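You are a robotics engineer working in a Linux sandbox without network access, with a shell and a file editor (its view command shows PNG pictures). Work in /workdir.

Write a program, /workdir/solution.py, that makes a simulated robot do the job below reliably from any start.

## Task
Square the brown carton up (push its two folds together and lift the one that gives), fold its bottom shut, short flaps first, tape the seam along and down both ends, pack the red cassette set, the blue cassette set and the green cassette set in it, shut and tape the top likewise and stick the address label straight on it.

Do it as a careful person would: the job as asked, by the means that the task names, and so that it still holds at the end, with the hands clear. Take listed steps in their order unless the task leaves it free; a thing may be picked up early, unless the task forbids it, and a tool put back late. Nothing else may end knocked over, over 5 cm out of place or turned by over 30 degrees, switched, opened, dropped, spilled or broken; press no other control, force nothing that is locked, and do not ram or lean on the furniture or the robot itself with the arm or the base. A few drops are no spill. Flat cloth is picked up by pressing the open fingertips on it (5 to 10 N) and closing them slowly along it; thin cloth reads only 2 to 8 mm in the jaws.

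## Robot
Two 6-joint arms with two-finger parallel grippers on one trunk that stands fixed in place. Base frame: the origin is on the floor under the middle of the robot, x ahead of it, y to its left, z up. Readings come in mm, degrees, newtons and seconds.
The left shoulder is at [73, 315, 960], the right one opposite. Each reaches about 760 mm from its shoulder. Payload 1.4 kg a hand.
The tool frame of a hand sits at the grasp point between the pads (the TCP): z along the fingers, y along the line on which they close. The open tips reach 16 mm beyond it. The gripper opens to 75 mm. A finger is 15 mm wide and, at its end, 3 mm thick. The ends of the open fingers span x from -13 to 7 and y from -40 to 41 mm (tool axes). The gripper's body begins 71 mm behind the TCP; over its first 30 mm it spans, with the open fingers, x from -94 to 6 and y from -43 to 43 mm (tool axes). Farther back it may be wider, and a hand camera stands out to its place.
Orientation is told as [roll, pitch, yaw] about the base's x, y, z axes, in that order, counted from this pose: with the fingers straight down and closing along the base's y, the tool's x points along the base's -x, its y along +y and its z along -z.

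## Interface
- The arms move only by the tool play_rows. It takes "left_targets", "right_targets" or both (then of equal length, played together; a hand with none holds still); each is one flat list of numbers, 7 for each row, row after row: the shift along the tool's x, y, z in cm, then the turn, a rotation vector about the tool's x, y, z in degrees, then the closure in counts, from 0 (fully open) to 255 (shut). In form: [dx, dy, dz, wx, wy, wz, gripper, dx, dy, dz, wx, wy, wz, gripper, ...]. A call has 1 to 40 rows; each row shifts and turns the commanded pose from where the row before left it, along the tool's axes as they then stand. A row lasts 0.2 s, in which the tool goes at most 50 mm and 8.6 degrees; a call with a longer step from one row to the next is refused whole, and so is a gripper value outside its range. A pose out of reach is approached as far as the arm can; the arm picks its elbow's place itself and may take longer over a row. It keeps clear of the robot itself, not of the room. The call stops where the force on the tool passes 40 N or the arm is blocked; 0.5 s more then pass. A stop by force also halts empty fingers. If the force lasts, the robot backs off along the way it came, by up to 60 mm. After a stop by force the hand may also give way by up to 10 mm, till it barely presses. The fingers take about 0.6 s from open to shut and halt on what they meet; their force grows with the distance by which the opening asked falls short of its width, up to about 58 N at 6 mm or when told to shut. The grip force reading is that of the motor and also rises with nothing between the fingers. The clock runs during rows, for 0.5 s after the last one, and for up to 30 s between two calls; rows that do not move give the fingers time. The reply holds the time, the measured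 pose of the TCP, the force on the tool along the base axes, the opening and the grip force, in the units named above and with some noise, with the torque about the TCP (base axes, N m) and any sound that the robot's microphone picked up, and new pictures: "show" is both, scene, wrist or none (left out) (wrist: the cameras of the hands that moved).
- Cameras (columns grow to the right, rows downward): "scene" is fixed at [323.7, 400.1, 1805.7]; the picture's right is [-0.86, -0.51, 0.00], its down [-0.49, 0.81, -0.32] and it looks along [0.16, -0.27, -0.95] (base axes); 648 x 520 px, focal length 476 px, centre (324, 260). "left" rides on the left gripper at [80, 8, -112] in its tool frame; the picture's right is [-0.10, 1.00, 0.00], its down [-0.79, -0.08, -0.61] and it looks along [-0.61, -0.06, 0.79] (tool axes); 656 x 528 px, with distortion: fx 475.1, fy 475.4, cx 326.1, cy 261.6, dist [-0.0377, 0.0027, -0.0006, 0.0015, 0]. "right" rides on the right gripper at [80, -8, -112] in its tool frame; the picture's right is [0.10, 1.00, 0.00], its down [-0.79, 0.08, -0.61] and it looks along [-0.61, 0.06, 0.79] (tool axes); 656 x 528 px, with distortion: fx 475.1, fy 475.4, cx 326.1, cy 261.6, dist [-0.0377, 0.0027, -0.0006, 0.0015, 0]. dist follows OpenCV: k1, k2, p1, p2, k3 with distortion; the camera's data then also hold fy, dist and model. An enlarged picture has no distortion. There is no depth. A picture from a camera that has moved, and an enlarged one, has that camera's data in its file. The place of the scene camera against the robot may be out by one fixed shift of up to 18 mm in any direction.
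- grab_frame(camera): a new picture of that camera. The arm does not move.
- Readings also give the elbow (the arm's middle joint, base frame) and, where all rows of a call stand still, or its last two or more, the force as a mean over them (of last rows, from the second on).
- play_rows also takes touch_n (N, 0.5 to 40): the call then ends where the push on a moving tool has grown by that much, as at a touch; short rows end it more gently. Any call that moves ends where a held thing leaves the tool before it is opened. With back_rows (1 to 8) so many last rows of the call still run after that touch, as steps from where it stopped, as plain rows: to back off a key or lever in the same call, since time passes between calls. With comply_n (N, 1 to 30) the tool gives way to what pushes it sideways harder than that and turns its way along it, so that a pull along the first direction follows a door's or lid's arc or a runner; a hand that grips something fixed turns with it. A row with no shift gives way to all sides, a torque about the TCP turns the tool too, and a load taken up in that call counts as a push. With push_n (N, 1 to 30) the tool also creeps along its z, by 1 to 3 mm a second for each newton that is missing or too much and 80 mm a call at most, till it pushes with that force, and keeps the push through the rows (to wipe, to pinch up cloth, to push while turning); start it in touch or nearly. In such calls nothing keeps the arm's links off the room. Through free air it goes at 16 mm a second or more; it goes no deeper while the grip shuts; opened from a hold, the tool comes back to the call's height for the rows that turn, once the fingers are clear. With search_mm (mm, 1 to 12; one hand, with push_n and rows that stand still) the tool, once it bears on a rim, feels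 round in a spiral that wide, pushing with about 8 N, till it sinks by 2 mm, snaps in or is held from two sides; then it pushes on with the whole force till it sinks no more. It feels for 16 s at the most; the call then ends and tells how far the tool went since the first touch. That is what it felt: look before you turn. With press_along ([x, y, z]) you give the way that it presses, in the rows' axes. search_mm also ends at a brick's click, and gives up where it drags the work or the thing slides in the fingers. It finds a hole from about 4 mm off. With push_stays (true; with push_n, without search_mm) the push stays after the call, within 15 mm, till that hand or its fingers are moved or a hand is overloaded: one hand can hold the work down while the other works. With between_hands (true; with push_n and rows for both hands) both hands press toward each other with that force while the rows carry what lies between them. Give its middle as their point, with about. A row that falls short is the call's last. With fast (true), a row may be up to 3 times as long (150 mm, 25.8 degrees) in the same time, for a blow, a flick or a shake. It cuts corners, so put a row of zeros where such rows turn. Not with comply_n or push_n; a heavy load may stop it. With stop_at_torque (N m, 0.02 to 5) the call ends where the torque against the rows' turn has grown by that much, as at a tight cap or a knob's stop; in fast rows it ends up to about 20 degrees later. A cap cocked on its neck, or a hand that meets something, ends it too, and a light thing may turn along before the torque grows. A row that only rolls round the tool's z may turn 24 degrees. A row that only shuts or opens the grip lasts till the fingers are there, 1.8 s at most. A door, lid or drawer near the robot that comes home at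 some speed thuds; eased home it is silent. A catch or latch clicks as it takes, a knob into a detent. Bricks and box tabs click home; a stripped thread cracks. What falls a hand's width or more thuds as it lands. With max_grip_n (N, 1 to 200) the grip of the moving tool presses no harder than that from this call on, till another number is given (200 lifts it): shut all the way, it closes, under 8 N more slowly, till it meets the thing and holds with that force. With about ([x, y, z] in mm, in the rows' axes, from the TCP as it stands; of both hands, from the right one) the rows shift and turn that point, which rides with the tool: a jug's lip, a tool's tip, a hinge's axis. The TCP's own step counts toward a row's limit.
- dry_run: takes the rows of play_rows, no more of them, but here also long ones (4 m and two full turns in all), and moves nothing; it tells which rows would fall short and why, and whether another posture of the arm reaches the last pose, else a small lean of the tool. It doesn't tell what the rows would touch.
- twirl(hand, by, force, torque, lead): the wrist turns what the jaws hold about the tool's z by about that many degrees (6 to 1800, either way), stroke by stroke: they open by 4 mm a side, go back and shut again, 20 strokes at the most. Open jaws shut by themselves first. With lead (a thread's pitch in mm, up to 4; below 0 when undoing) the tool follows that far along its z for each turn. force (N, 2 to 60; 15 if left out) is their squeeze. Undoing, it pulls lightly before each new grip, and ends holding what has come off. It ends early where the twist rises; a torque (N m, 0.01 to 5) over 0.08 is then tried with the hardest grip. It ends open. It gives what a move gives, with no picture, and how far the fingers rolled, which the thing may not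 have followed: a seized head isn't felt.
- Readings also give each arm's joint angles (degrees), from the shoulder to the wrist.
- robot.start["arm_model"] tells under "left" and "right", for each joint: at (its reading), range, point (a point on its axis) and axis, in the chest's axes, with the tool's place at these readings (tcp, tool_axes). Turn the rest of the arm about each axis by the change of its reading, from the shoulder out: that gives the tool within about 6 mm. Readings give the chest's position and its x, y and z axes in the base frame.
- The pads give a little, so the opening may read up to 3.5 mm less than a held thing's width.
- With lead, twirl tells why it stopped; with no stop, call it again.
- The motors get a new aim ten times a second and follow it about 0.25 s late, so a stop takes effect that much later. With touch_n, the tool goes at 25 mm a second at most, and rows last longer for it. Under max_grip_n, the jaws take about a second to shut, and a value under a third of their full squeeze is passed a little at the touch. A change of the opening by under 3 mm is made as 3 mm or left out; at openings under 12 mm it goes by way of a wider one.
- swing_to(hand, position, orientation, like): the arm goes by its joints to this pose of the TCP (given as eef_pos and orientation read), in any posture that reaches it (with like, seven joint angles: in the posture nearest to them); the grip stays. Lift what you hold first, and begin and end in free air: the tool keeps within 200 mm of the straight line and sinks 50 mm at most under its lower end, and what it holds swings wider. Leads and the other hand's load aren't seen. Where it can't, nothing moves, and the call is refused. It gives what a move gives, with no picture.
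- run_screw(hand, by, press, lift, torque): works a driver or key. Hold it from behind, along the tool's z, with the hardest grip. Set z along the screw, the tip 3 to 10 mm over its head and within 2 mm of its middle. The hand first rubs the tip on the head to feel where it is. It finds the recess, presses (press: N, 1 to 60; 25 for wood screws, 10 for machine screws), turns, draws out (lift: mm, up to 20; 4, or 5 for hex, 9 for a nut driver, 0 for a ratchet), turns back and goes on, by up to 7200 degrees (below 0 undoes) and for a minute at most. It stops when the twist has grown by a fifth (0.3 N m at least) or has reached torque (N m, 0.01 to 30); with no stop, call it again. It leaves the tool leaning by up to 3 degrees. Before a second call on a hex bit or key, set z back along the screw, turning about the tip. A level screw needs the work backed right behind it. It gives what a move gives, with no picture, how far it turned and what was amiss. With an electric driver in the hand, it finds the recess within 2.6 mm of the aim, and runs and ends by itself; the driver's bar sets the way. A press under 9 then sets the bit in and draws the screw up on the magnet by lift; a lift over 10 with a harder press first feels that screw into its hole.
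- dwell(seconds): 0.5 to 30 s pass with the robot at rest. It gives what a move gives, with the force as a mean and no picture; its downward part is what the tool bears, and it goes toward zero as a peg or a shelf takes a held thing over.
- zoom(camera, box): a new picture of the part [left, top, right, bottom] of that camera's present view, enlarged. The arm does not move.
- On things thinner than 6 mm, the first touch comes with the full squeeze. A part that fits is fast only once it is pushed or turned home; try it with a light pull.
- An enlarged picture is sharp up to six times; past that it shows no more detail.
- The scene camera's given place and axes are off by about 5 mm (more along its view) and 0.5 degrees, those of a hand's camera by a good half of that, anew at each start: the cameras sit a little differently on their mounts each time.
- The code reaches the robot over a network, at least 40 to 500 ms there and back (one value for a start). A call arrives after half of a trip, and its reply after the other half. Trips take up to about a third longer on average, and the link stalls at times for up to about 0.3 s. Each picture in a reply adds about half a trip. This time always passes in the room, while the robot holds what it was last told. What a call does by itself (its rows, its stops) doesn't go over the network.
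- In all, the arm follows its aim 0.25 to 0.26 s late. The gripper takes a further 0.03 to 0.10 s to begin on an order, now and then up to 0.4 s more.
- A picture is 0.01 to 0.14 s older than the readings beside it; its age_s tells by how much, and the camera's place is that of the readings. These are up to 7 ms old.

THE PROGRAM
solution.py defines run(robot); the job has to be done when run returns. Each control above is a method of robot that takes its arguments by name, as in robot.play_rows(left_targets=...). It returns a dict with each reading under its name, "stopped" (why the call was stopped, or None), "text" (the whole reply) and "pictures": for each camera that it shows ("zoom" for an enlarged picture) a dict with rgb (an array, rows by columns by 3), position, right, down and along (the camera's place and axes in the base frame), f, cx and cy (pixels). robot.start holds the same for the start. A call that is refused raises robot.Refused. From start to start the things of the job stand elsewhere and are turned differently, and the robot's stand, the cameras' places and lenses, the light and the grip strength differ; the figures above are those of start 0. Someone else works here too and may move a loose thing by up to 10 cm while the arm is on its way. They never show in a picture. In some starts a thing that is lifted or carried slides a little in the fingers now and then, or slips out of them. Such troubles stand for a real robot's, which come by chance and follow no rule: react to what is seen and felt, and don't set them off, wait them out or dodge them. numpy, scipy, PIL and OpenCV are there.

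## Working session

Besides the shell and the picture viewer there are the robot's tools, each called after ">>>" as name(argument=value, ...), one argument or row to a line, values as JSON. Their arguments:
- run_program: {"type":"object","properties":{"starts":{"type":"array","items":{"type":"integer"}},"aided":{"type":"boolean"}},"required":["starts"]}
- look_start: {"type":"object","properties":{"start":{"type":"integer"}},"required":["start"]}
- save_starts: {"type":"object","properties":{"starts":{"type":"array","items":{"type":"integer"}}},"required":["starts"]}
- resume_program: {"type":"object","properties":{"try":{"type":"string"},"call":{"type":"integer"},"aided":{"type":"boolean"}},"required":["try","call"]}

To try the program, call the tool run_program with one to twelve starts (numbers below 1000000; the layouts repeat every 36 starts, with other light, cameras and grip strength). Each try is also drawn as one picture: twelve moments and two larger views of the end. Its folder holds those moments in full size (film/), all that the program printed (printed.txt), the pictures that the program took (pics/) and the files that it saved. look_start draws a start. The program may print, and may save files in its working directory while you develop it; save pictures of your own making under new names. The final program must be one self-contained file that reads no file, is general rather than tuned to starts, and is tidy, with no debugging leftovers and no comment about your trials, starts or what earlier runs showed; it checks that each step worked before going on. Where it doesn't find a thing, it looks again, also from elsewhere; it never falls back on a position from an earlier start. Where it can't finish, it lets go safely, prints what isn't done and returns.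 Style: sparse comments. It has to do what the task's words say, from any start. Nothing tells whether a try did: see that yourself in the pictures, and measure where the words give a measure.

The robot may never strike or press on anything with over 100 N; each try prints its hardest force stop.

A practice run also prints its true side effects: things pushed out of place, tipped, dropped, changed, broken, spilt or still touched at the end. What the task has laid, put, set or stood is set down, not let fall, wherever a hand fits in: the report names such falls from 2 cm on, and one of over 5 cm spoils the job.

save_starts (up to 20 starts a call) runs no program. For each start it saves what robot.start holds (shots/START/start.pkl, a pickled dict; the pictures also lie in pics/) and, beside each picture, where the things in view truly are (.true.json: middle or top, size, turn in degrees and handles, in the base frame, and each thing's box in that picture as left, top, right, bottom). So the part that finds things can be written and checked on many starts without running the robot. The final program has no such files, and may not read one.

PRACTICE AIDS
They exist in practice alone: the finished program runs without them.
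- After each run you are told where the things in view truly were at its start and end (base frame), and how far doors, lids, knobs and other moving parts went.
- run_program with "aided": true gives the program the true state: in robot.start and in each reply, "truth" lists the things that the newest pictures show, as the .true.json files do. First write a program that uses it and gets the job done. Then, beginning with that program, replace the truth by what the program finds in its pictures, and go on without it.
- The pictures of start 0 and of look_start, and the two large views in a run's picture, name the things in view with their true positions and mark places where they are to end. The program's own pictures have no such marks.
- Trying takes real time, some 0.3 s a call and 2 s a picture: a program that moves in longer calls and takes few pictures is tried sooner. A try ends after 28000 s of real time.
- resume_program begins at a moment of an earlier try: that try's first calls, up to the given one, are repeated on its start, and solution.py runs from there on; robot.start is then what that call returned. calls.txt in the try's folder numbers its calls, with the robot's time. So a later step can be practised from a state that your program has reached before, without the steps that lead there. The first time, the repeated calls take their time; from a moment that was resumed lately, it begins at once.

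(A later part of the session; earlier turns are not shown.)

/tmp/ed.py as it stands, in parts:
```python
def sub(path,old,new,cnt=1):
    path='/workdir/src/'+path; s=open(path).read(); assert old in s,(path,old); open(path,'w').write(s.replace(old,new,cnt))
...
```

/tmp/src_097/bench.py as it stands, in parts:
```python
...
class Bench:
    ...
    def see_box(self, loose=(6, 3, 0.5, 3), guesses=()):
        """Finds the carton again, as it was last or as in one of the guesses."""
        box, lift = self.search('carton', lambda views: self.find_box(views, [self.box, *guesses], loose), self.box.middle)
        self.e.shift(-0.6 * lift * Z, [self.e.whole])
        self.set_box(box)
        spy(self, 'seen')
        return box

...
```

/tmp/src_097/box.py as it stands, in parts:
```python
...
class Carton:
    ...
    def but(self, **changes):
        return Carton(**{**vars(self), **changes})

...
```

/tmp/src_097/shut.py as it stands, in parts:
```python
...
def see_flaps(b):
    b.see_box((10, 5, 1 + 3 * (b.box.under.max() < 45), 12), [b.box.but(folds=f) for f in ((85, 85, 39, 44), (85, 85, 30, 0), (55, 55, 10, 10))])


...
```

```bash
cd /workdir && sed -n 150,337p src/tape.py
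```

```text
        box = self.b.box
        p, R = holding(gun_pose(box, along, height, tilt), GUN_GRIP)
        return braced('right', p - box.axes @ self.slip, R, box.axes[:, 0] * push + Z * lift, self.at)

    def miss(self, along, height, *_):
        """What the roller lacks of that place, in the carton's axes."""
        box = self.b.box
        return (gun_pose(box, along, height, 0)[0] - self.b.a.point('right', self.at)) @ box.axes - self.slip

    def follow(self, way):
        """Returns how many lengths of tape were heard to come off the roll."""
        a, stops = self.b.a, [self.b.a.aim['right']] + [self.pose(*k) for k in way]
        if a.play({'right': through(stops, 8, 4, self.at)}):
            raise Blocked('the tape gun is held up')
        gspy(self.b, GUN_GRIP, way[-1]); note('      slip', self.slip, 'miss', self.miss(*way[-1]), a.heard)
        return a.heard.count('rip')

    def press(self, place, axis):
        """Presses on a face, which shows where the roller is along that axis."""
        rips = self.follow([place])
        self.slip[axis] += np.clip(self.miss(*place)[axis], -14, 14)
        return rips + self.follow([place])

    def line_up(self):
        """Lines the roller up with the seam, by the camera of the hand that holds the flaps."""
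        b, sides = self.b, np.arange(-60, 60.1, 0.5)
        view, box = b.e.hand('left'), b.box
        turns, spans = np.arange(-8, 8.1, 0.5), np.arange(-20, 96, 2.0)
        lines = box.at(0, 0, DEPTH / 2 + 1.5) + (rot(Z, turns) @ box.axes[:, 0])[:, None] * spans[:, None]
        strips = lines[:, None] + np.outer(sides, box.axes[:, 1])[:, None]
        light, free = (vec(*(view.sample(image, strip) for strip in strips)) for image in (view.tones()[..., 1], view.free))
        dips = ((ndimage.median_filter(light, (1, 31, 1)) - light) * ndimage.minimum_filter1d(free, 15, 1)).mean(-1)
        turn, side = np.unravel_index(np.argmax(ndimage.uniform_filter1d(dips, 5)), dips.shape)
        note('seam', turns[turn], sides[side], dips.max())
        if dips.max() > 0.12:
            b.set_box(box.but(middle=box.at(0, sides[side], 0), axes=rot(Z, turns[turn]) @ box.axes))
        box, roller = b.box, b.a.point('right', self.at)
        lines = (roller - box.axes[:, 0] * 12 + np.outer(np.arange(-4, 16), Z))[:, None] + np.outer(sides, box.axes[:, 1])
        tape = view.sample(view.mask('tape'), lines).mean(0)
        match = np.convolve(tape, np.r_[[-1] * 16, [1] * 100, [-1] * 16] / 100, 'same')
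        note('roller', sides[np.argmax(match)], match.max())
        if match.max() > 0.4:
            self.slip[1] = sides[np.argmax(match)]

    def tape_wall(self, clear, way):
        """Rolls over a wall; if no tape comes, again a little to either side."""
        for side in (0, 7, -14):
            self.slip[1] += side
            self.follow(clear)
            if self.press(way[0], 0) + self.follow(way[1:]):
                return True
            self.follow([(clear[-1][0], *way[-1][1:3], 0, 0)])
            clear = clear[-1:]
        self.slip[1] += 7
        return False


def hold_shut(b):
    """Presses both long flaps down with the open left hand; returns whether they lie flat."""
    a, box = b.a, b.box
    length, across = box.axes.T[:2]
    side = 0.5 * FLAP * (sin(box.folds[3]) - sin(box.folds[2]))
    heights, widths = vec(135, 105, 90, 75, 64, 56, 51, 50), vec(75, 75, 75, 70, 62, 54, 48, 48)
    tips = np.array([box.at(-20, side * share, h) for share, h in zip(np.clip((heights - 60) / 45, 0, 1), heights)])
    leans = np.array([frame(length * sin(t) - Z * cos(t), across) for t in (40, 45, 35)])
    scores, ps, Rs = tip_plan(a, 'left', tips, leans, b.blocks('carton'), [box.body(False)], 75, other=True)
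    score, _, axes = best_path((np.minimum(scores, (8, 7, 3)), ps, Rs))
    note('hold', score, axes[0].T @ box.axes)
    path = tip_path('left', tips, np.outer((0, 0, 3, 7, 10, 11, 12, 12), -Z), axes)
    a.closure['left'] = 0
    a.travel('left', *path[0], parts(b))
    if b.box_moved(['left']):
        return False
    a.play({'left': [(*pose, counts(width)) for pose, width in zip(path, widths) for _ in range(2)]})
    spy(b, 'held')
    note('tips', (a.point('left') - box.middle) @ box.axes)
    b.set_box(box.but(folds=(90, 90, 90, 90)))
    return a.point('left')[2] < box.middle[2] + DEPTH / 2 + 12


def pressing_plan(a, box, blocks):
    """The shut left hand bears on the top beside the seam, clear of the gun's way."""
    way = OVER_FAR[-1:] + ALONG[::2] + ALONG[-1:] + DOWN_NEAR[-1:] + CUT[1::2]
    right = arm_balls('right', inverse('right', *gun_way(box, way))[0], 22, gun_load())
    leans = hands(bearing(-box.axes[:, 1]) + vec(0, 15, 30, 45, 60), (25, 40, 55), range(-180, 1, 45))
    options = []
    for along in (-20, 20):
        score, ps, Rs = tip_plan(a, 'left', np.array([box.at(along, 57, h) for h in (95, 50)]), leans, blocks, [box.body(False)])
        apart = gap_between(arm_balls('left', inverse('left', ps[:, 1:], Rs[:, 1:])[0], 0), right).min(-1)
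        options.append(best_path((np.minimum(np.minimum(score, apart / 2 - 2), 9) - 2 * Rs[:, 0, 2, 2] - 1, ps, Rs)))
    return max(options, key=lambda option: option[0])


def press_top(b):
    a = b.a
    score, ps, Rs = pressing_plan(a, b.box, b.blocks('carton'))
    note('press', score, (ps[1] - b.box.middle) @ b.box.axes, Rs[0].T @ b.box.axes)
    a.closure['left'] = 255
    a.travel('left', ps[0], Rs[0], b.blocks())
    a.move('left', ps[1] + Z * 8, speed=12)
    a.move('left', *braced('left', ps[1], Rs[1], -Z * 13), speed=4)


def lay_strip(b):
    """Lays one strip up the far wall, along the seam and down the near wall; returns whether all of it was heard."""
    a, roller = b.a, Roller(b)
    a.reach('right', *roller.pose(*DOWN_FAR[0]), parts(b))
    a.level('right')
    if not hold_shut(b):
        return False
    roller.line_up()
    if not roller.tape_wall(DOWN_FAR, UP_FAR):
        roller.follow(DOWN_FAR[::-1])
        return False
    roller.follow(OVER_FAR[:3])
    rips = roller.press(OVER_FAR[3], 2) + roller.follow(OVER_FAR[4:])
    lift_off(a, 'left', b.box)
    press_top(b)
    spy(b, 'pressed')
    rips += roller.follow(ALONG[:-1])
    roller.slip[2] += np.clip(roller.miss(*ALONG[-2])[2], -10, 10)
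    for edge in ALONG[-1][0] + roller.miss(*ALONG[-2])[0] - vec(0, 5, 10):
        rips += roller.follow([(edge, *ALONG[-1][1:])])
        if roller.miss(*ALONG[-1])[2] > 6:
            break
    roller.slip[0] -= 9
    whole = roller.tape_wall(OVER_NEAR, DOWN_NEAR)
    roller.follow(CUT[:-1])
    a.move('right', *roller.pose(*CUT[-1]), speed=8, turn=4, about=roller.at)
    return whole and rips >= 6


def lift_off(a, side, box):
    """Takes a hand that presses on the carton's top off it."""
    p, R = a.pose(side)
    if p[2] < box.middle[2] + DEPTH / 2 + 45:
        a.move(side, p + Z * 10, R, speed=5)
        a.shift(side, Z * 15 - R[:, 2] * 55)


def tape_contrast(view, points, across):
    """How far the picture at the points differs from that beside the strip; nan if they are hidden."""
    rows = points[:, None] + np.outer((-52, -44, -36, -12, -7, 9, 36, 44, 52), across)
    step = vec(-0.5, 1, -0.5) @ view.sample(view.tones(), rows).reshape(-1, 3, 3, 3).mean((0, 2))
    return norm(step) if view.sample(view.free, rows).min() > 0.9 else np.nan


def strip_lies(b):
    """Whether no bare card is seen along the seam or where the strip should end."""
    box = b.box
    length, across = box.axes.T[:2]
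    end = box.at(-LENGTH / 2 - 3.5, 0, DEPTH / 2) - np.outer((12, 20, 28), Z)
    hand_view, scene = b.e.look('left', end[1], b.blocks(), bearing(length), 40, 330), b.e.scene(box.middle)
    tops = [box.at(along, 0, DEPTH / 2 + 1.5) + np.outer((-12, 0, 12), length) for along in (-70, 0, 70)]
    seen = [np.fmax(*(tape_contrast(view, points, across) for view in (hand_view, scene))) for points in tops]
    if unit(end[1] - hand_view.p) @ length > 0.5:
        seen.append(tape_contrast(hand_view, end, across))
    note('contrast', np.multiply(seen, 100))
    return FAKE or not np.any(np.less(seen, 0.05))


def tape(b):
    """Tapes the upper end's seam and puts the gun back."""
    a, blocks = b.a, b.blocks('carton', 'gun')
    for _ in range(4):
        whole = False
        if gun_reach(b, b.gun)[3] < -2:
            tidy_gun(b)
        if min(taping_plan(a, b.box, blocks)[0], pressing_plan(a, b.box, blocks)[0], 10 - gun_hindrance(b, b.box)) < 3:
            bring_box(b, b.spot)
        try:
            take_gun(b)
            try:
                whole = lay_strip(b)
            except Blocked:
                a.shift('right', Z * 110)
            note('strip', whole)
            lift_off(a, 'left', b.box)
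            a.park('left', b.blocks())
            put_gun_back(b)
        except Slipped:
            lose_gun(b)
        if whole:
            b.see_box((8, 5, 1, 10))
            if strip_lies(b):
                return
        b.see_box((8, 5, 1, 10), [b.box.but(folds=(85, 85, 45, 45))])
    raise Trouble('the seam does not get taped')
```

```bash
cd /workdir && cat pc.py; ls runs/097_start173/pics | grep png | awk -F_ '$1>290 && $1<380' | tr '\n' ' '; cat runs/097_start173/pics/$(ls runs/097_start173/pics | grep json | awk -F_ '$1>300' | head -1)
```

```text
from tools import *
# pc.py COLS W RUN:call,call ... : pictures taken at these calls
import re
ims=[]
for spec in sys.argv[3:]:
    run,calls=spec.split(':'); d='runs/'+run
    pics=sorted((f for f in glob.glob(d+'/pics/*.png') if not os.path.basename(f).startswith('000')),key=lambda f:int(os.path.basename(f).split('_')[0]))
    takes=[int(l.split()[0]) for l in open(d+'/calls.txt') if l.split()[-1] in ('zoom','grab_frame')]
    for c in map(int,calls.split(',')):
        k=min(range(len(takes)),key=lambda i:abs(takes[i]-c))
        im=(255*(np.array(Image.open(pics[k]).convert('RGB'))/255.)**.7).astype(np.uint8); cv2.putText(im,f'{run[-2:]} #{takes[k]}',(4,22),0,.8,(255,255,0),2); ims.append(im)
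grid(ims,int(sys.argv[1]),int(sys.argv[2]))
291_right.png 292_zoom.png 307_left.png 309_right.png 310_zoom.png 315_left.png 317_right.png 318_zoom.png 327_left.png 329_right.png 330_zoom.png 334_left.png 336_right.png 337_zoom.png 362_left.png 364_right.png 365_zoom.png 370_left.png 372_right.png 373_zoom.png 377_left.png 379_right.png {"position": [256.2, 234.7, 1133.0], "right": [0.8207, 0.565, -0.0848], "down": [0.3353, -0.3563, 0.8722], "along": [0.4625, -0.7442, -0.4818], "f": 475.1, "cx": 326.1, "cy": 261.6, "fy": 475.4, "dist": [-0.0377, 0.0027, -0.0006, 0.0015, 0], "model": "radial", "age_s": 0.018}
```

```bash
cd /workdir && python3 pc.py 3 520 097_start173:287,289,290,294,296,297,320,322,323
```

```text
(no output)
```

View /tmp/m.png

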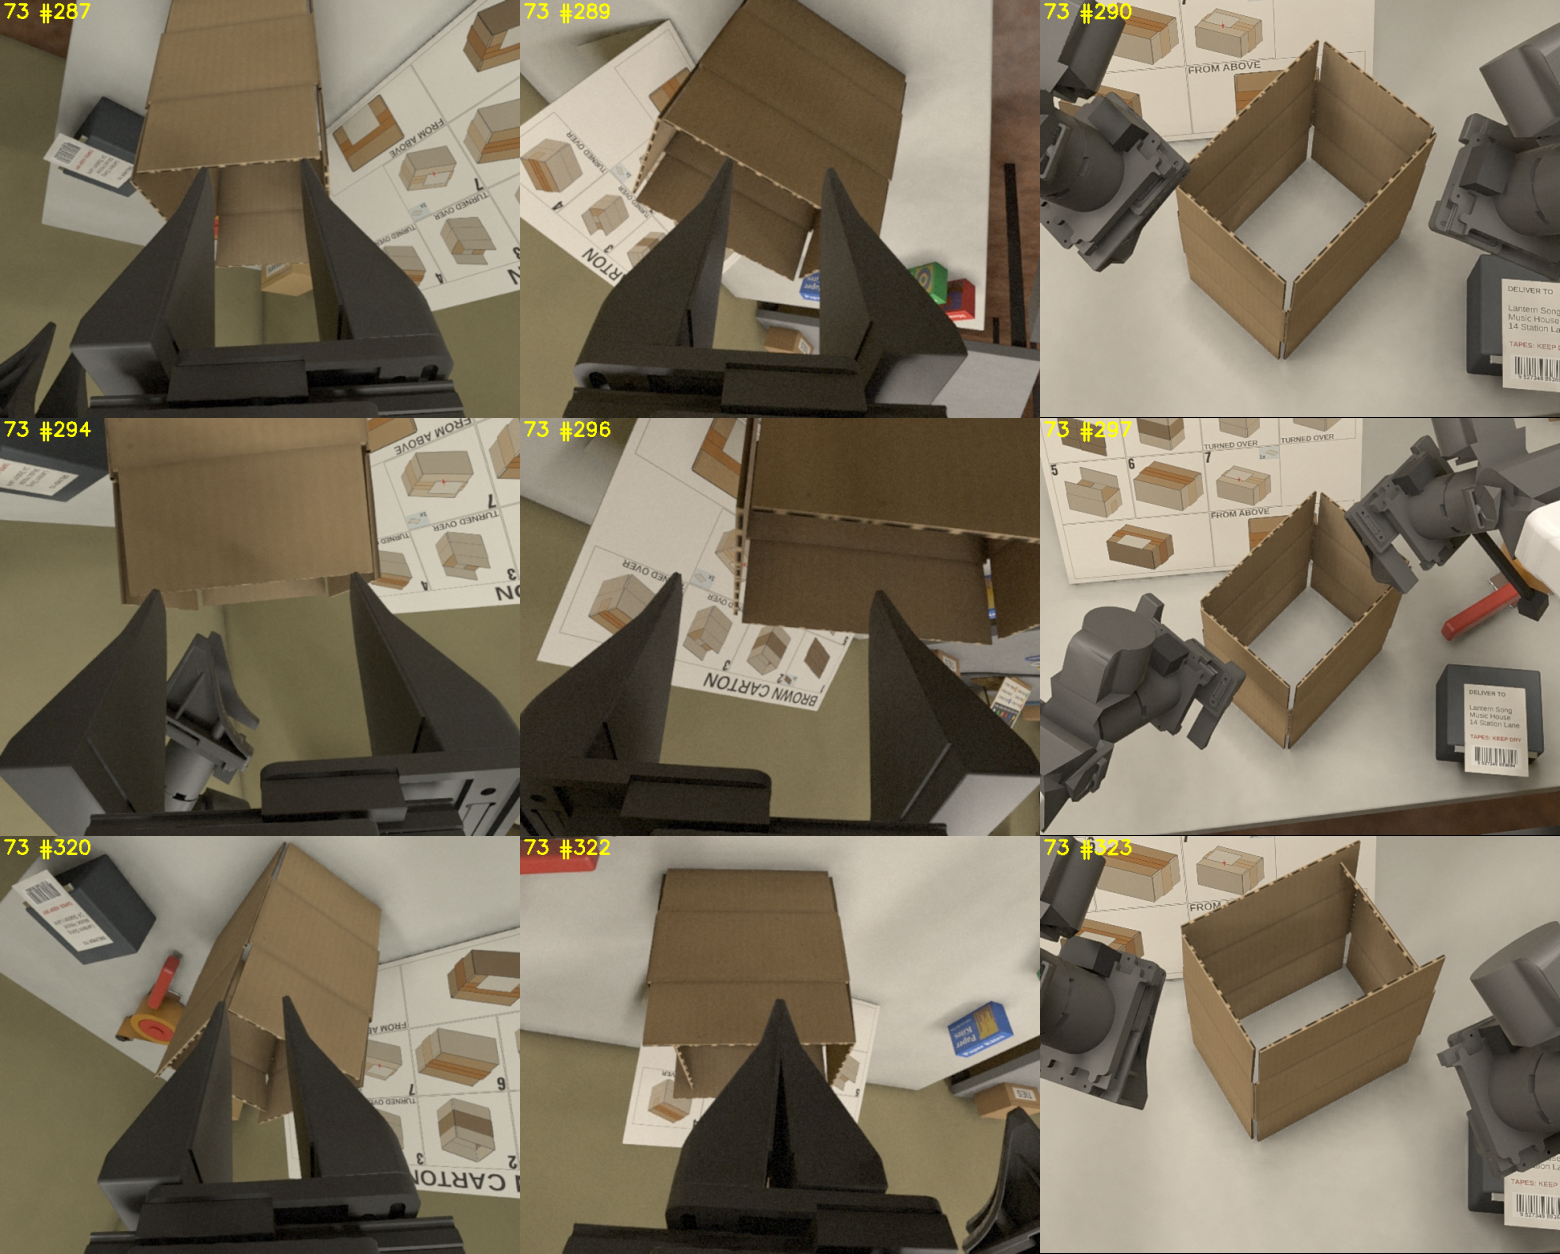

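```bash
cd /workdir && awk '$2>1290 && ($4=="zoom"||$4=="grab_frame")' runs/097_start172/calls.txt | awk '{printf "%s:%s:%s ", $1,$2,substr($4,1,1)}' | cut -c1-1500; echo;  awk '$2>760 && $2<810 && ($4=="zoom"||$4=="grab_frame")' runs/097_start172/calls.txt | awk '{printf "%s:%s:%s ", $1,$2,substr($4,1,1)}'
```

```text
722:1304.7:g 724:1306.0:g 725:1306.3:z 728:1311.6:g 729:1311.8:z 741:1332.3:g 742:1332.5:z 745:1338.0:g 775:1409.9:g 777:1411.3:g 778:1411.5:z 781:1416.8:g 782:1417.0:z 794:1436.9:g 795:1437.2:z 798:1442.7:g 828:1514.0:g 830:1515.3:g 831:1515.5:z 834:1520.9:g 835:1521.2:z 847:1541.0:g 848:1541.2:z 851:1546.7:g 880:1617.9:g 882:1619.3:g 883:1619.5:z 887:1625.8:g 888:1626.0:z 891:1628.9:g 892:1629.2:z 895:1633.5:g 896:1633.7:z 908:1652.9:g 909:1653.1:z 912:1658.6:g 941:1729.2:g 943:1730.6:g 944:1730.8:z 953:1749.0:g 955:1750.4:g 956:1750.7:z 957:1751.2:z 958:1751.5:z 961:1756.5:g 962:1756.7:z 965:1761.2:g 966:1761.4:z 978:1779.8:g 979:1780.0:z 982:1785.4:g 1012:1855.2:g 1014:1856.6:g 1015:1856.8:z 1018:1862.0:g 1019:1862.2:z 1031:1883.5:g 1032:1883.7:z 1035:1889.1:g 1065:1959.4:g 1067:1960.8:g 1068:1961.0:z 1071:1966.6:g 1072:1966.8:z 1085:1989.2:g 1086:1989.4:z 1089:1995.0:g 1119:2065.7:g 1121:2067.1:g 1122:2067.3:z 1125:2072.6:g 1126:2072.9:z 1138:2092.7:g 1139:2092.9:z 1142:2098.4:g 1172:2170.2:g 1174:2171.6:g 1175:2171.8:z 1183:2189.2:g 1185:2190.6:g 1186:2190.8:z 1187:2191.5:z 1188:2191.7:z 1191:2196.8:g 1192:2197.0:z 1206:2220.3:g 1207:2220.6:z 1210:2226.0:g 1239:2296.7:g 1241:2298.1:g 1242:2298.3:z 1246:2305.5:g 1247:2305.8:z 1259:2325.4:g 1260:2325.6:z 1263:2331.1:g 1293:2402.9:g 1295:2404.3:g 1296:2404.5:z 1299:2410.2:g 1300:2410.4:z 1312:2432.5:g 1313:2432.8:z 1316:2438.2:g 1348:2510.6:g 1350:2512.0:g 1351:2512.2:z 1354:2517.5:g 1355:2517.7:z 1367:2538.0:g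 1368:2538.3

437:798.8:g 439:800.1:g 440:800.4:z 443:805.1:g 444:805.3:z 445:805.6:z 446:805.8:z 
```

```bash
cd /workdir && awk '$2>700 && $2<810' runs/097_start172/calls.txt | awk '{printf "%s:%.1f%s ", $1,$2-p,substr($4,1,1); p=$2}'; echo; echo; awk '$2>1325 && $2<1412' runs/097_start172/calls.txt | awk '{printf "%s:%.1f%s ", $1,$2-p,substr($4,1,1); p=$2}'; echo; echo; awk '$2>1430 && $2<1516' runs/097_start172/calls.txt | awk '{printf "%s:%.1f%s ", $1,$2-p,substr($4,1,1); p=$2}'; echo; sed -n 1,150p src/tape.py | grep -nE "^(UP_FAR|DOWN_FAR|OVER_FAR|ALONG|OVER_NEAR|DOWN_NEAR|CUT)" -A1; python3 pc.py 3 520 097_start172:745,775,777,778,828,831
```

```text
394:700.2p 395:4.6p 396:1.1p 397:1.0p 398:2.7p 399:1.2d 400:0.1g 401:0.2z 402:4.4p 403:1.1d 404:0.1g 405:3.6p 406:2.6p 407:0.9p 408:2.5p 409:3.7p 410:1.6p 411:0.9p 412:1.8p 413:2.1p 414:1.2p 415:6.7p 416:1.6p 417:2.1p 418:7.4p 419:1.4p 420:3.9p 421:1.7p 422:0.8p 423:1.7p 424:3.7p 425:3.9p 426:1.9p 427:1.2p 428:3.7p 429:4.7p 430:1.6p 431:1.1p 432:2.8p 433:1.3p 434:3.9p 435:2.8p 436:1.1d 437:0.2g 438:1.2d 439:0.1g 440:0.3z 441:3.4p 442:1.1d 443:0.2g 444:0.2z 445:0.3z 446:0.2z 

736:1326.8p 737:1.0p 738:1.1p 739:2.1p 740:1.1d 741:0.2g 742:0.2z 743:4.2p 744:1.2d 745:0.1g 746:3.5p 747:2.3p 748:0.9p 749:2.5p 750:3.3p 751:1.9p 752:0.9p 753:1.8p 754:2.3p 755:1.2p 756:7.3p 757:1.5p 758:2.8p 759:7.4p 760:1.6p 761:1.9p 762:0.8p 763:2.3p 764:1.2p 765:3.7p 766:4.9p 767:1.6p 768:1.1p 769:2.8p 770:1.2p 771:3.7p 772:3.2p 773:1.0p 774:1.2d 775:0.1g 776:1.2d 777:0.2g 778:0.2z 

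789:1431.5p 790:1.0p 791:1.1p 792:2.1p 793:1.1d 794:0.1g 795:0.3z 796:4.2p 797:1.1d 798:0.2g 799:3.4p 800:2.4p 801:0.8p 802:2.5p 803:3.2p 804:1.9p 805:0.9p 806:1.8p 807:1.9p 808:1.2p 809:7.5p 810:1.4p 811:2.9p 812:7.3p 813:1.5p 814:1.9p 815:0.8p 816:2.3p 817:1.2p 818:3.7p 819:4.8p 820:1.7p 821:1.1p 822:2.8p 823:1.2p 824:3.6p 825:3.2p 826:1.1p 827:1.1d 828:0.2g 829:1.2d 830:0.1g 831:0.2z 
9:DOWN_FAR = [(135, 35, 80, 0, 0), (130, -50, 80, 0, 0)]
10:UP_FAR = [(116, -50, 80, -5, 0), (116, -36, 80, -5, 1.3), (116, -20, 80, -5, 1.3), (116, -4, 80, -5, 1.3)]
11:OVER_FAR = [(120, -2, 80, 0, 0), (118, 19, 78, 0, 0), (98, 19, 75, 0, 0), (98, 12, 75, 0, -6), (72, 12, 72, -1.5, -6)]
12:ALONG = [(x, 12, tilt, -1.5, -6) for x, tilt in ((50, 62), (20, 55), (-10, 50), (-40, 45), (-70, 38), (-97, 35))]
13:OVER_NEAR = [(-104, 16, 35, 0, 0), (-128, 15, 35, 0, 0), (-128, -17, 32, 0, 0)]
14:DOWN_NEAR = [(-116, -17, 32, 5, 0), (-116, -32, 32, 5, -1.3), (-116, -46, 32, 5, -1.3)]
15:CUT = [(-122, -46, 32, 0, 0), (-124, -46, 50, 0, 0), (-140, -25, 50, 0, 0), (-140, 90, 55, 0, 0)]
16-
```

View /tmp/m.png

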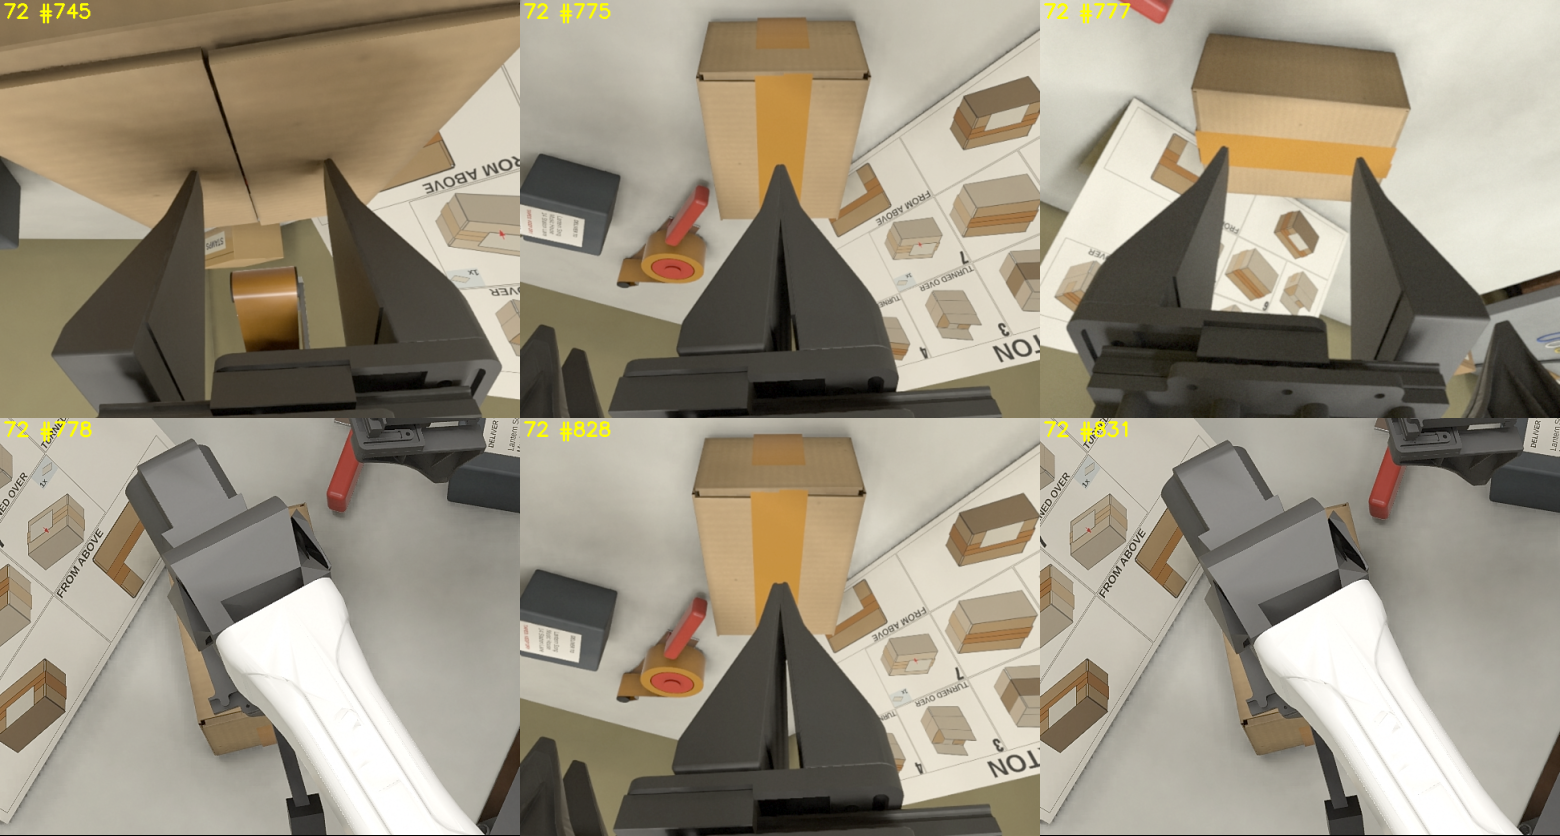

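```bash
cd /workdir && cat ends.sh; cat src/dbg.py | sed -n 1,102p; grep -n "def play" -A45 src/motion.py; grep -n "def elsewhere" -A22 src/*.py | cut -d- -f2- | head -40
```

```text
#!/bin/bash
# ends.sh RUN : last step and troubles of each start of a run
cd /workdir; for d in $(ls -d runs/$1* | sort -V); do echo "${d#*start}: $(grep '^>>' $d/log.txt | tail -1 | cut -c4-) | $(grep -E '^(DONE|GAVE UP)' $d/log.txt) | stops $(grep -c '^STOP' $d/log.txt) | $(grep checkpoint $d/log.txt | tail -1 | cut -d' ' -f4-)"; awk '/^>>/{s=$2} /^TROUBLE/{print "      ["s"] "$0}' $d/log.txt | cut -c1-200; grep -A30 'Traceback\|File "sol' $d/log.txt | grep -E 'Error' | cut -c1-200; done
np.set_printoptions(precision=1,suppress=True,linewidth=200)
import pickle,copy,time,traceback
_log=open('log.txt','w')
def fmt(x):
    if isinstance(x,(float,np.floating)): return '%.1f'%x
    if isinstance(x,np.ndarray): return np.array2string(x,precision=2 if np.abs(x).max(initial=0)<1.01 else 1,suppress_small=True).replace('\n','')
    if isinstance(x,(list,tuple)): return '('+' '.join(map(fmt,x))+')'
    if isinstance(x,dict): return ' '.join(f'{k}={fmt(v)}' for k,v in x.items())
    return str(x)
def note(*a): print(*map(fmt,a),file=_log,flush=True)
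FAKE=False; SUPPORT=[0]; _B=[None]; _T=[None]
class Tap:
    def __init__(s,r,n=0): s.r,s.n,s.truth,s.last=r,n,[],None; _T[0]=s
    def __getattr__(s,n):
        f=getattr(s.r,n)
        if n in('start','Refused'): return f
        def g(**k):
            s.n+=1; r=f(**k)
            if r.get('pictures'): s.truth=r.get('truth',[])
            h=[l for l in r.get('text','').split('\n') if l.startswith('heard')]
            if h: note('   call',s.n,*h)
            return r
        return g
def ang(T):
    d={t['name'].replace('brown carton ',''):t['now'] for t in T if 'now' in t}
    w=[v if k[0] in 'lr' else 180-v for k,v in d.items() if 'wall' in k]
    f=' '.join(k[0].upper()+k.split()[1][0]+':%d'%round(v) for k,v in sorted(d.items(),key=lambda kv:kv[0].split()[1]+kv[0]) if 'flap' in k and abs(v)>=1)
    c={t['name'][13:]:t for t in T if t['name'].startswith('brown carton')}
    mid=[np.add(c[p]['centre'],c[q]['centre'])/2 for p,q in(('','back wall'),('left wall','right wall')) if p in c and q in c]
    return 'W',w[0] if w else None,f,mid[:1] or [t['centre'] for k,t in c.items() if k==''],[(t['yaw'],t['tilt']) for k,t in c.items() if k=='']
def spy(b,tag=''):
    a=b.a
    if FAKE: return
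    if tag=='seen': note('  seen',b.box.middle,bearing(b.box.axes[:,0]),b.box.shear,b.box.folds,'|',*ang(_T[0].truth)); return
    if SPY: a.robot.zoom(camera='scene',box=_box(b,b.box.middle,520))
    note('  #%d'%_T[0].n,tag,*(ang(_T[0].truth) if SPY else ()),*[(s[0],a.lag(s).round().astype(int).tolist(),a.force(s).round().astype(int).tolist(),a.opening(s)) for s in SIDES])
def gspy(b,grip,tag=''):
    if FAKE: return
    a=b.a; p,R=a.pose('right'); G=R@grip[1].T; p=p-G@grip[0]; box=b.box; loc=lambda p,m,A:((p-m)@A-vec(0,0,49.5)).round().astype(int).tolist(); out=[]
    if SPY:
        a.robot.zoom(camera='scene',box=_box(b,(box.middle+p)/2,600)); t=thing('red tape gun'); W=ang(_T[0].truth)
        if t and W[3] and W[4]:
            d=t[0]['tilt']-np.degrees(np.arccos(G[2,2])); GT=rot(np.cross(Z,G[:,2]),d)@G; yaw=bearing(box.axes[:,0]); yaw+=wrap(W[4][0][0]-yaw,180)
            out=['true',loc(np.array(t[0]['centre'])+GT@ROLLER,W[3][0],rot(Z,yaw)),'dtilt',d,W[2],W[3][0],W[4][0][0]]
    note('  #%d'%_T[0].n,tag,'roller',loc(p,box.middle,box.axes),*out,'F',(a.force('right')@box.axes).round(),(a.force('left')@box.axes).round(),a.opening('right'))
def _box(b,middle,size):
    w=b.e.whole; full=vec(*w.rgb.shape[1::-1]); half=full/2*np.clip(size*w.K[0,0]/norm(middle-w.p)/full[1],1/6,.99); c=np.clip(w.project(middle),half,full-half)
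    return [int(v) for v in(*(c-half),*(c+half))]
def thing(name): return [t for t in _T[0].truth if t['name']==name]
_view0=Eyes.view
def _view(self,source,picture):
    v=_view0(self,source,picture); v.truth=_T[0].truth; v.t=self.a.reply['time']; v.n=_T[0].n; v.cal=dict(FOOT),dict(ZERO),copy.deepcopy(self.error),dict(self.white)
    if not FAKE:
        with open('views.pkl','ab') as f: pickle.dump({k:(cv2.imencode('.jpg',x,[1,97])[1] if k=='rgb' else x) for k,x in vars(v).items() if k not in('masks','free')},f)
    return v
Eyes.view=_view
def enc(x):
    if isinstance(x,(Block,Carton,View)): return ('@',type(x).__name__,{k:v for k,v in vars(x).items() if k not in('masks','free','truth','cal')})
    if isinstance(x,dict): return {k:enc(v) for k,v in x.items()}
    return x
def dec(x):
    if isinstance(x,tuple) and len(x)==3 and isinstance(x[0],str) and x[0]=='@':
        o=object.__new__(globals()[x[1]]); vars(o).update(x[2]); return o
    if isinstance(x,dict): return {k:dec(v) for k,v in x.items()}
    return x
def save(b,name):
    if FAKE: return
    st=dict(b={k:v for k,v in vars(b).items() if k not in('a','e','surveyed')},a={k:v for k,v in vars(b.a).items() if k not in('robot','reply')},
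            e={k:v for k,v in vars(b.e).items() if k not in('a','robot')},FOOT=dict(FOOT),ZERO=dict(ZERO),reply={k:v for k,v in b.a.reply.items() if k!='pictures'},call=_T[0].n)
    pickle.dump(enc(st),open(f'ck_{name}.pkl','wb')); note('== checkpoint',name,'call',_T[0].n,'t',b.a.reply['time'],'cpu',time.process_time())
def resumed(robot,path):
    st=dec(pickle.load(open(path,'rb'))); FOOT.update(st['FOOT']); ZERO.update(st['ZERO'])
    if FAKE: robot.put(st['reply'])
    b=object.__new__(Bench); b.a=object.__new__(Arms); b.e=object.__new__(Eyes)
    b.label_held=b.label_laid=None; b.eased=False; b.slant=0; vars(b).update(st['b']); vars(b.a).update(st['a']); vars(b.e).update(st['e'])
    b.a.robot=b.e.robot=Tap(robot,st['call']); b.a.reply=st['reply']; b.e.a=b.a; b.e.place(b.e.whole)
    return b
def run(robot):
    b=_B[0]=resumed(robot,FROM) if FROM else Bench(Tap(robot))
    try:
        for i,(name,step) in enumerate(STEPS):
            if FIRST_STEP<=i<=LAST_STEP:
                note('>>',i,name)
                if FAKE: step(b); continue
                trouble=attempt(b,step)
                for last in (False,False,True):
                    if trouble is None: break
                    if last or isinstance(trouble,Slipped): b.label_held=None
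                    attempt(b,let_go)
                    if last: note('GAVE UP',trouble); return
                    trouble=attempt(b,look_again,step)
                save(b,i)
        if 'extra' in globals(): extra(b); save(b,'x')
        note('DONE')
    except Exception:
        note(traceback.format_exc()[-900:])
        if FAKE: raise
def lspy(b,tag=''):
    if FAKE: return
    a=b.a
    if SPY: a.robot.zoom(camera='scene',box=_box(b,a.point('right'),330))
    note('  #%d'%_T[0].n,tag,'tip',a.point('right'),[(t['centre'],t['yaw'],t['tilt']) for t in thing('address label')] if SPY else '',a.lag('right'),a.opening('right'))
134:    def play(self, paths, **options):
135-        """Plays {side: poses} together; returns why it stopped early, or None."""
136-        count = max(len(p) for p in paths.values())
137-        paths = {s: list(p) + [p[-1] if p else self.aim[s]] * (count - len(p)) for s, p in paths.items()}
138-        todo, self.heard, alarms = {s: [self.borne(s, *pose) for pose in p] for s, p in paths.items()}, [], 0
139-        while any(todo.values()):
140-            todo = self.refine(todo)
141-            stopped = self.send({s: p[:40] for s, p in todo.items()}, options)
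142-            lost = re.search(r'row (\d+) \((\w+) hand\): the held thing left', stopped or '')
143-            if stopped:
144-                note('STOP', self.reply['time'], stopped)
145-                self.aim.update({s: self.pose(s) for s in paths})
146-            if lost and (alarms == 3 or not self.still_holds(lost[2])):
147-                raise Slipped('a thing keeps slipping out of the fingers')
148-            if stopped and not lost:
149-                return stopped
150-            todo, alarms = {s: p[int(lost[1]) - 1 if lost else 40:] for s, p in todo.items()}, alarms + bool(lost)
151-        self.aim.update({s: p[-1][:2] for s, p in paths.items()})
152-        return None
153-
154-    def send(self, paths, options):
155-        self.reply = self.robot.play_rows(**{s + '_targets': self.rows(s, p) for s, p in paths.items()}, **options)
156-        text, stopped = self.reply['text'], self.reply['stopped']
157-        self.heard += re.findall(r'\w+', ' '.join(re.findall('heard:(.*)', text)))
158-        short = re.findall(r'short by ([\d.]+) mm and ([\d.]+) degrees', text)
159-        amiss = 'would meet' in text or any(float(far) > 6 or float(turn) > 3 for far, turn in short)
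160-        if 'out of reach' in text: note('REACH', text.partition('out of reach')[2][:160].replace('\n', ' '))
161-        for side in SIDES if stopped else paths:
162-            self.command[side] = self.told(side) if stopped or amiss else paths[side][-1][:2]
163-        return stopped or ('out of reach' if amiss else None)
164-
165-    def still_holds(self, side):
166-        """Lets the fingers come to rest and returns whether something is between them."""
167-        for _ in range(4):
168-            width, self.reply = self.opening(side), self.robot.dwell(seconds=1)
169-            if width - self.opening(side) < 1:
170-                break
171-        note('holds?', self.opening(side))
172-        return self.opening(side) > 1.5
173-
174-    def work(self, paths, **options):
175-        if self.play(paths, **options) and self.reply['stopped']:
176-            raise Blocked('a hand is held up at its work')
177-
178-    def follow(self, side, path, **options):
179-        """Plays a path through free air, and makes up for it if the arm then stands off its aim."""
src/find.py:58:def elsewhere(views, box, others):
59-    """Where on the table an opened carton in that state may be."""
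60-    body = box.body()
61-    level, top = np.flatnonzero(np.abs(body.axes[2]) < 0.5), 2 * (body.middle[2] - TABLE)
62-    for place in locate([(plan_of(views, 'card', share * top, others), body.size[level]) for share in (0.1, 0.4, 0.7)], count=2):
63-        R = rot(Z, wrap(place[2] - bearing(body.axes[:, level[0]]), 180))
64-        yield box.but(middle=vec(*place[:2], body.middle[2]) + R @ (box.middle - body.middle), axes=R @ box.axes)
65-
66-
67-def find_gun(views, others=()):
68-    guesses = locate([(plan_of(views, 'red', 57, others), (62, 62), (35, 8)), (plan_of(views, 'red', 42, others), (130, 24), (-90, -20)),
69-                      (plan_of(views, 'tape', 53, others), (100, 100), (35, 8))], 360, 1, 0.3)
70-    return best_fit(lambda k: gun_parts(*k)[:1], guesses, (4, 4, 3), views, 'red', [*others, *(gun_parts(*g)[1] for g in guesses)], 4, least=0.4)
71-
72-
73-def find_label(views, table, others=()):
74-    """The label as it lies on its feeder."""
75-    dark = plan_of(views, 'dark', 72, others) * (inside(table, GROUND, (10, 70)) > 0)
76-    light = ndimage.grey_closing(np.nan_to_num(plan_of(views, 'paper', 75, others)), 3)
77-    layers = [(light, LABEL), (light, LABEL), (dark, (120, 28), (0, 71)), (dark, (22, 118), (49, 26)), (dark, (22, 118), (-49, 26))]
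78-    guesses = [g for g in locate(layers, 360, 8) if abs(wrap(g[2] + 90)) < 75]
79-    return best_fit(lambda k: [label_sheet(*k)], guesses, (6, 6, 4), views, 'paper', others, 4)
80-
```

```bash
cd /workdir && python3 - <<'E'
from ed import *
sub('shut.py', """    b.see_box((10, 5, 1 + 3 * (b.box.under.max() < 45), 12), [b.box.but(folds=f) for f in ((85, 85, 39, 44), (85, 85, 30, 0), (55, 55, 10, 10))])""",
"""    states = (85, 85, 39, 44), (85, 85, 30, 0), (55, 55, 10, 10), (15, 15, 0, 0)
    b.see_box((10, 5, 1 + 3 * (b.box.under.max() < 45), 12), [b.box.but(folds=f) for f in states])""")
E
SPY=0 ./mk3.sh 14 -
```

```text
(no output)
```

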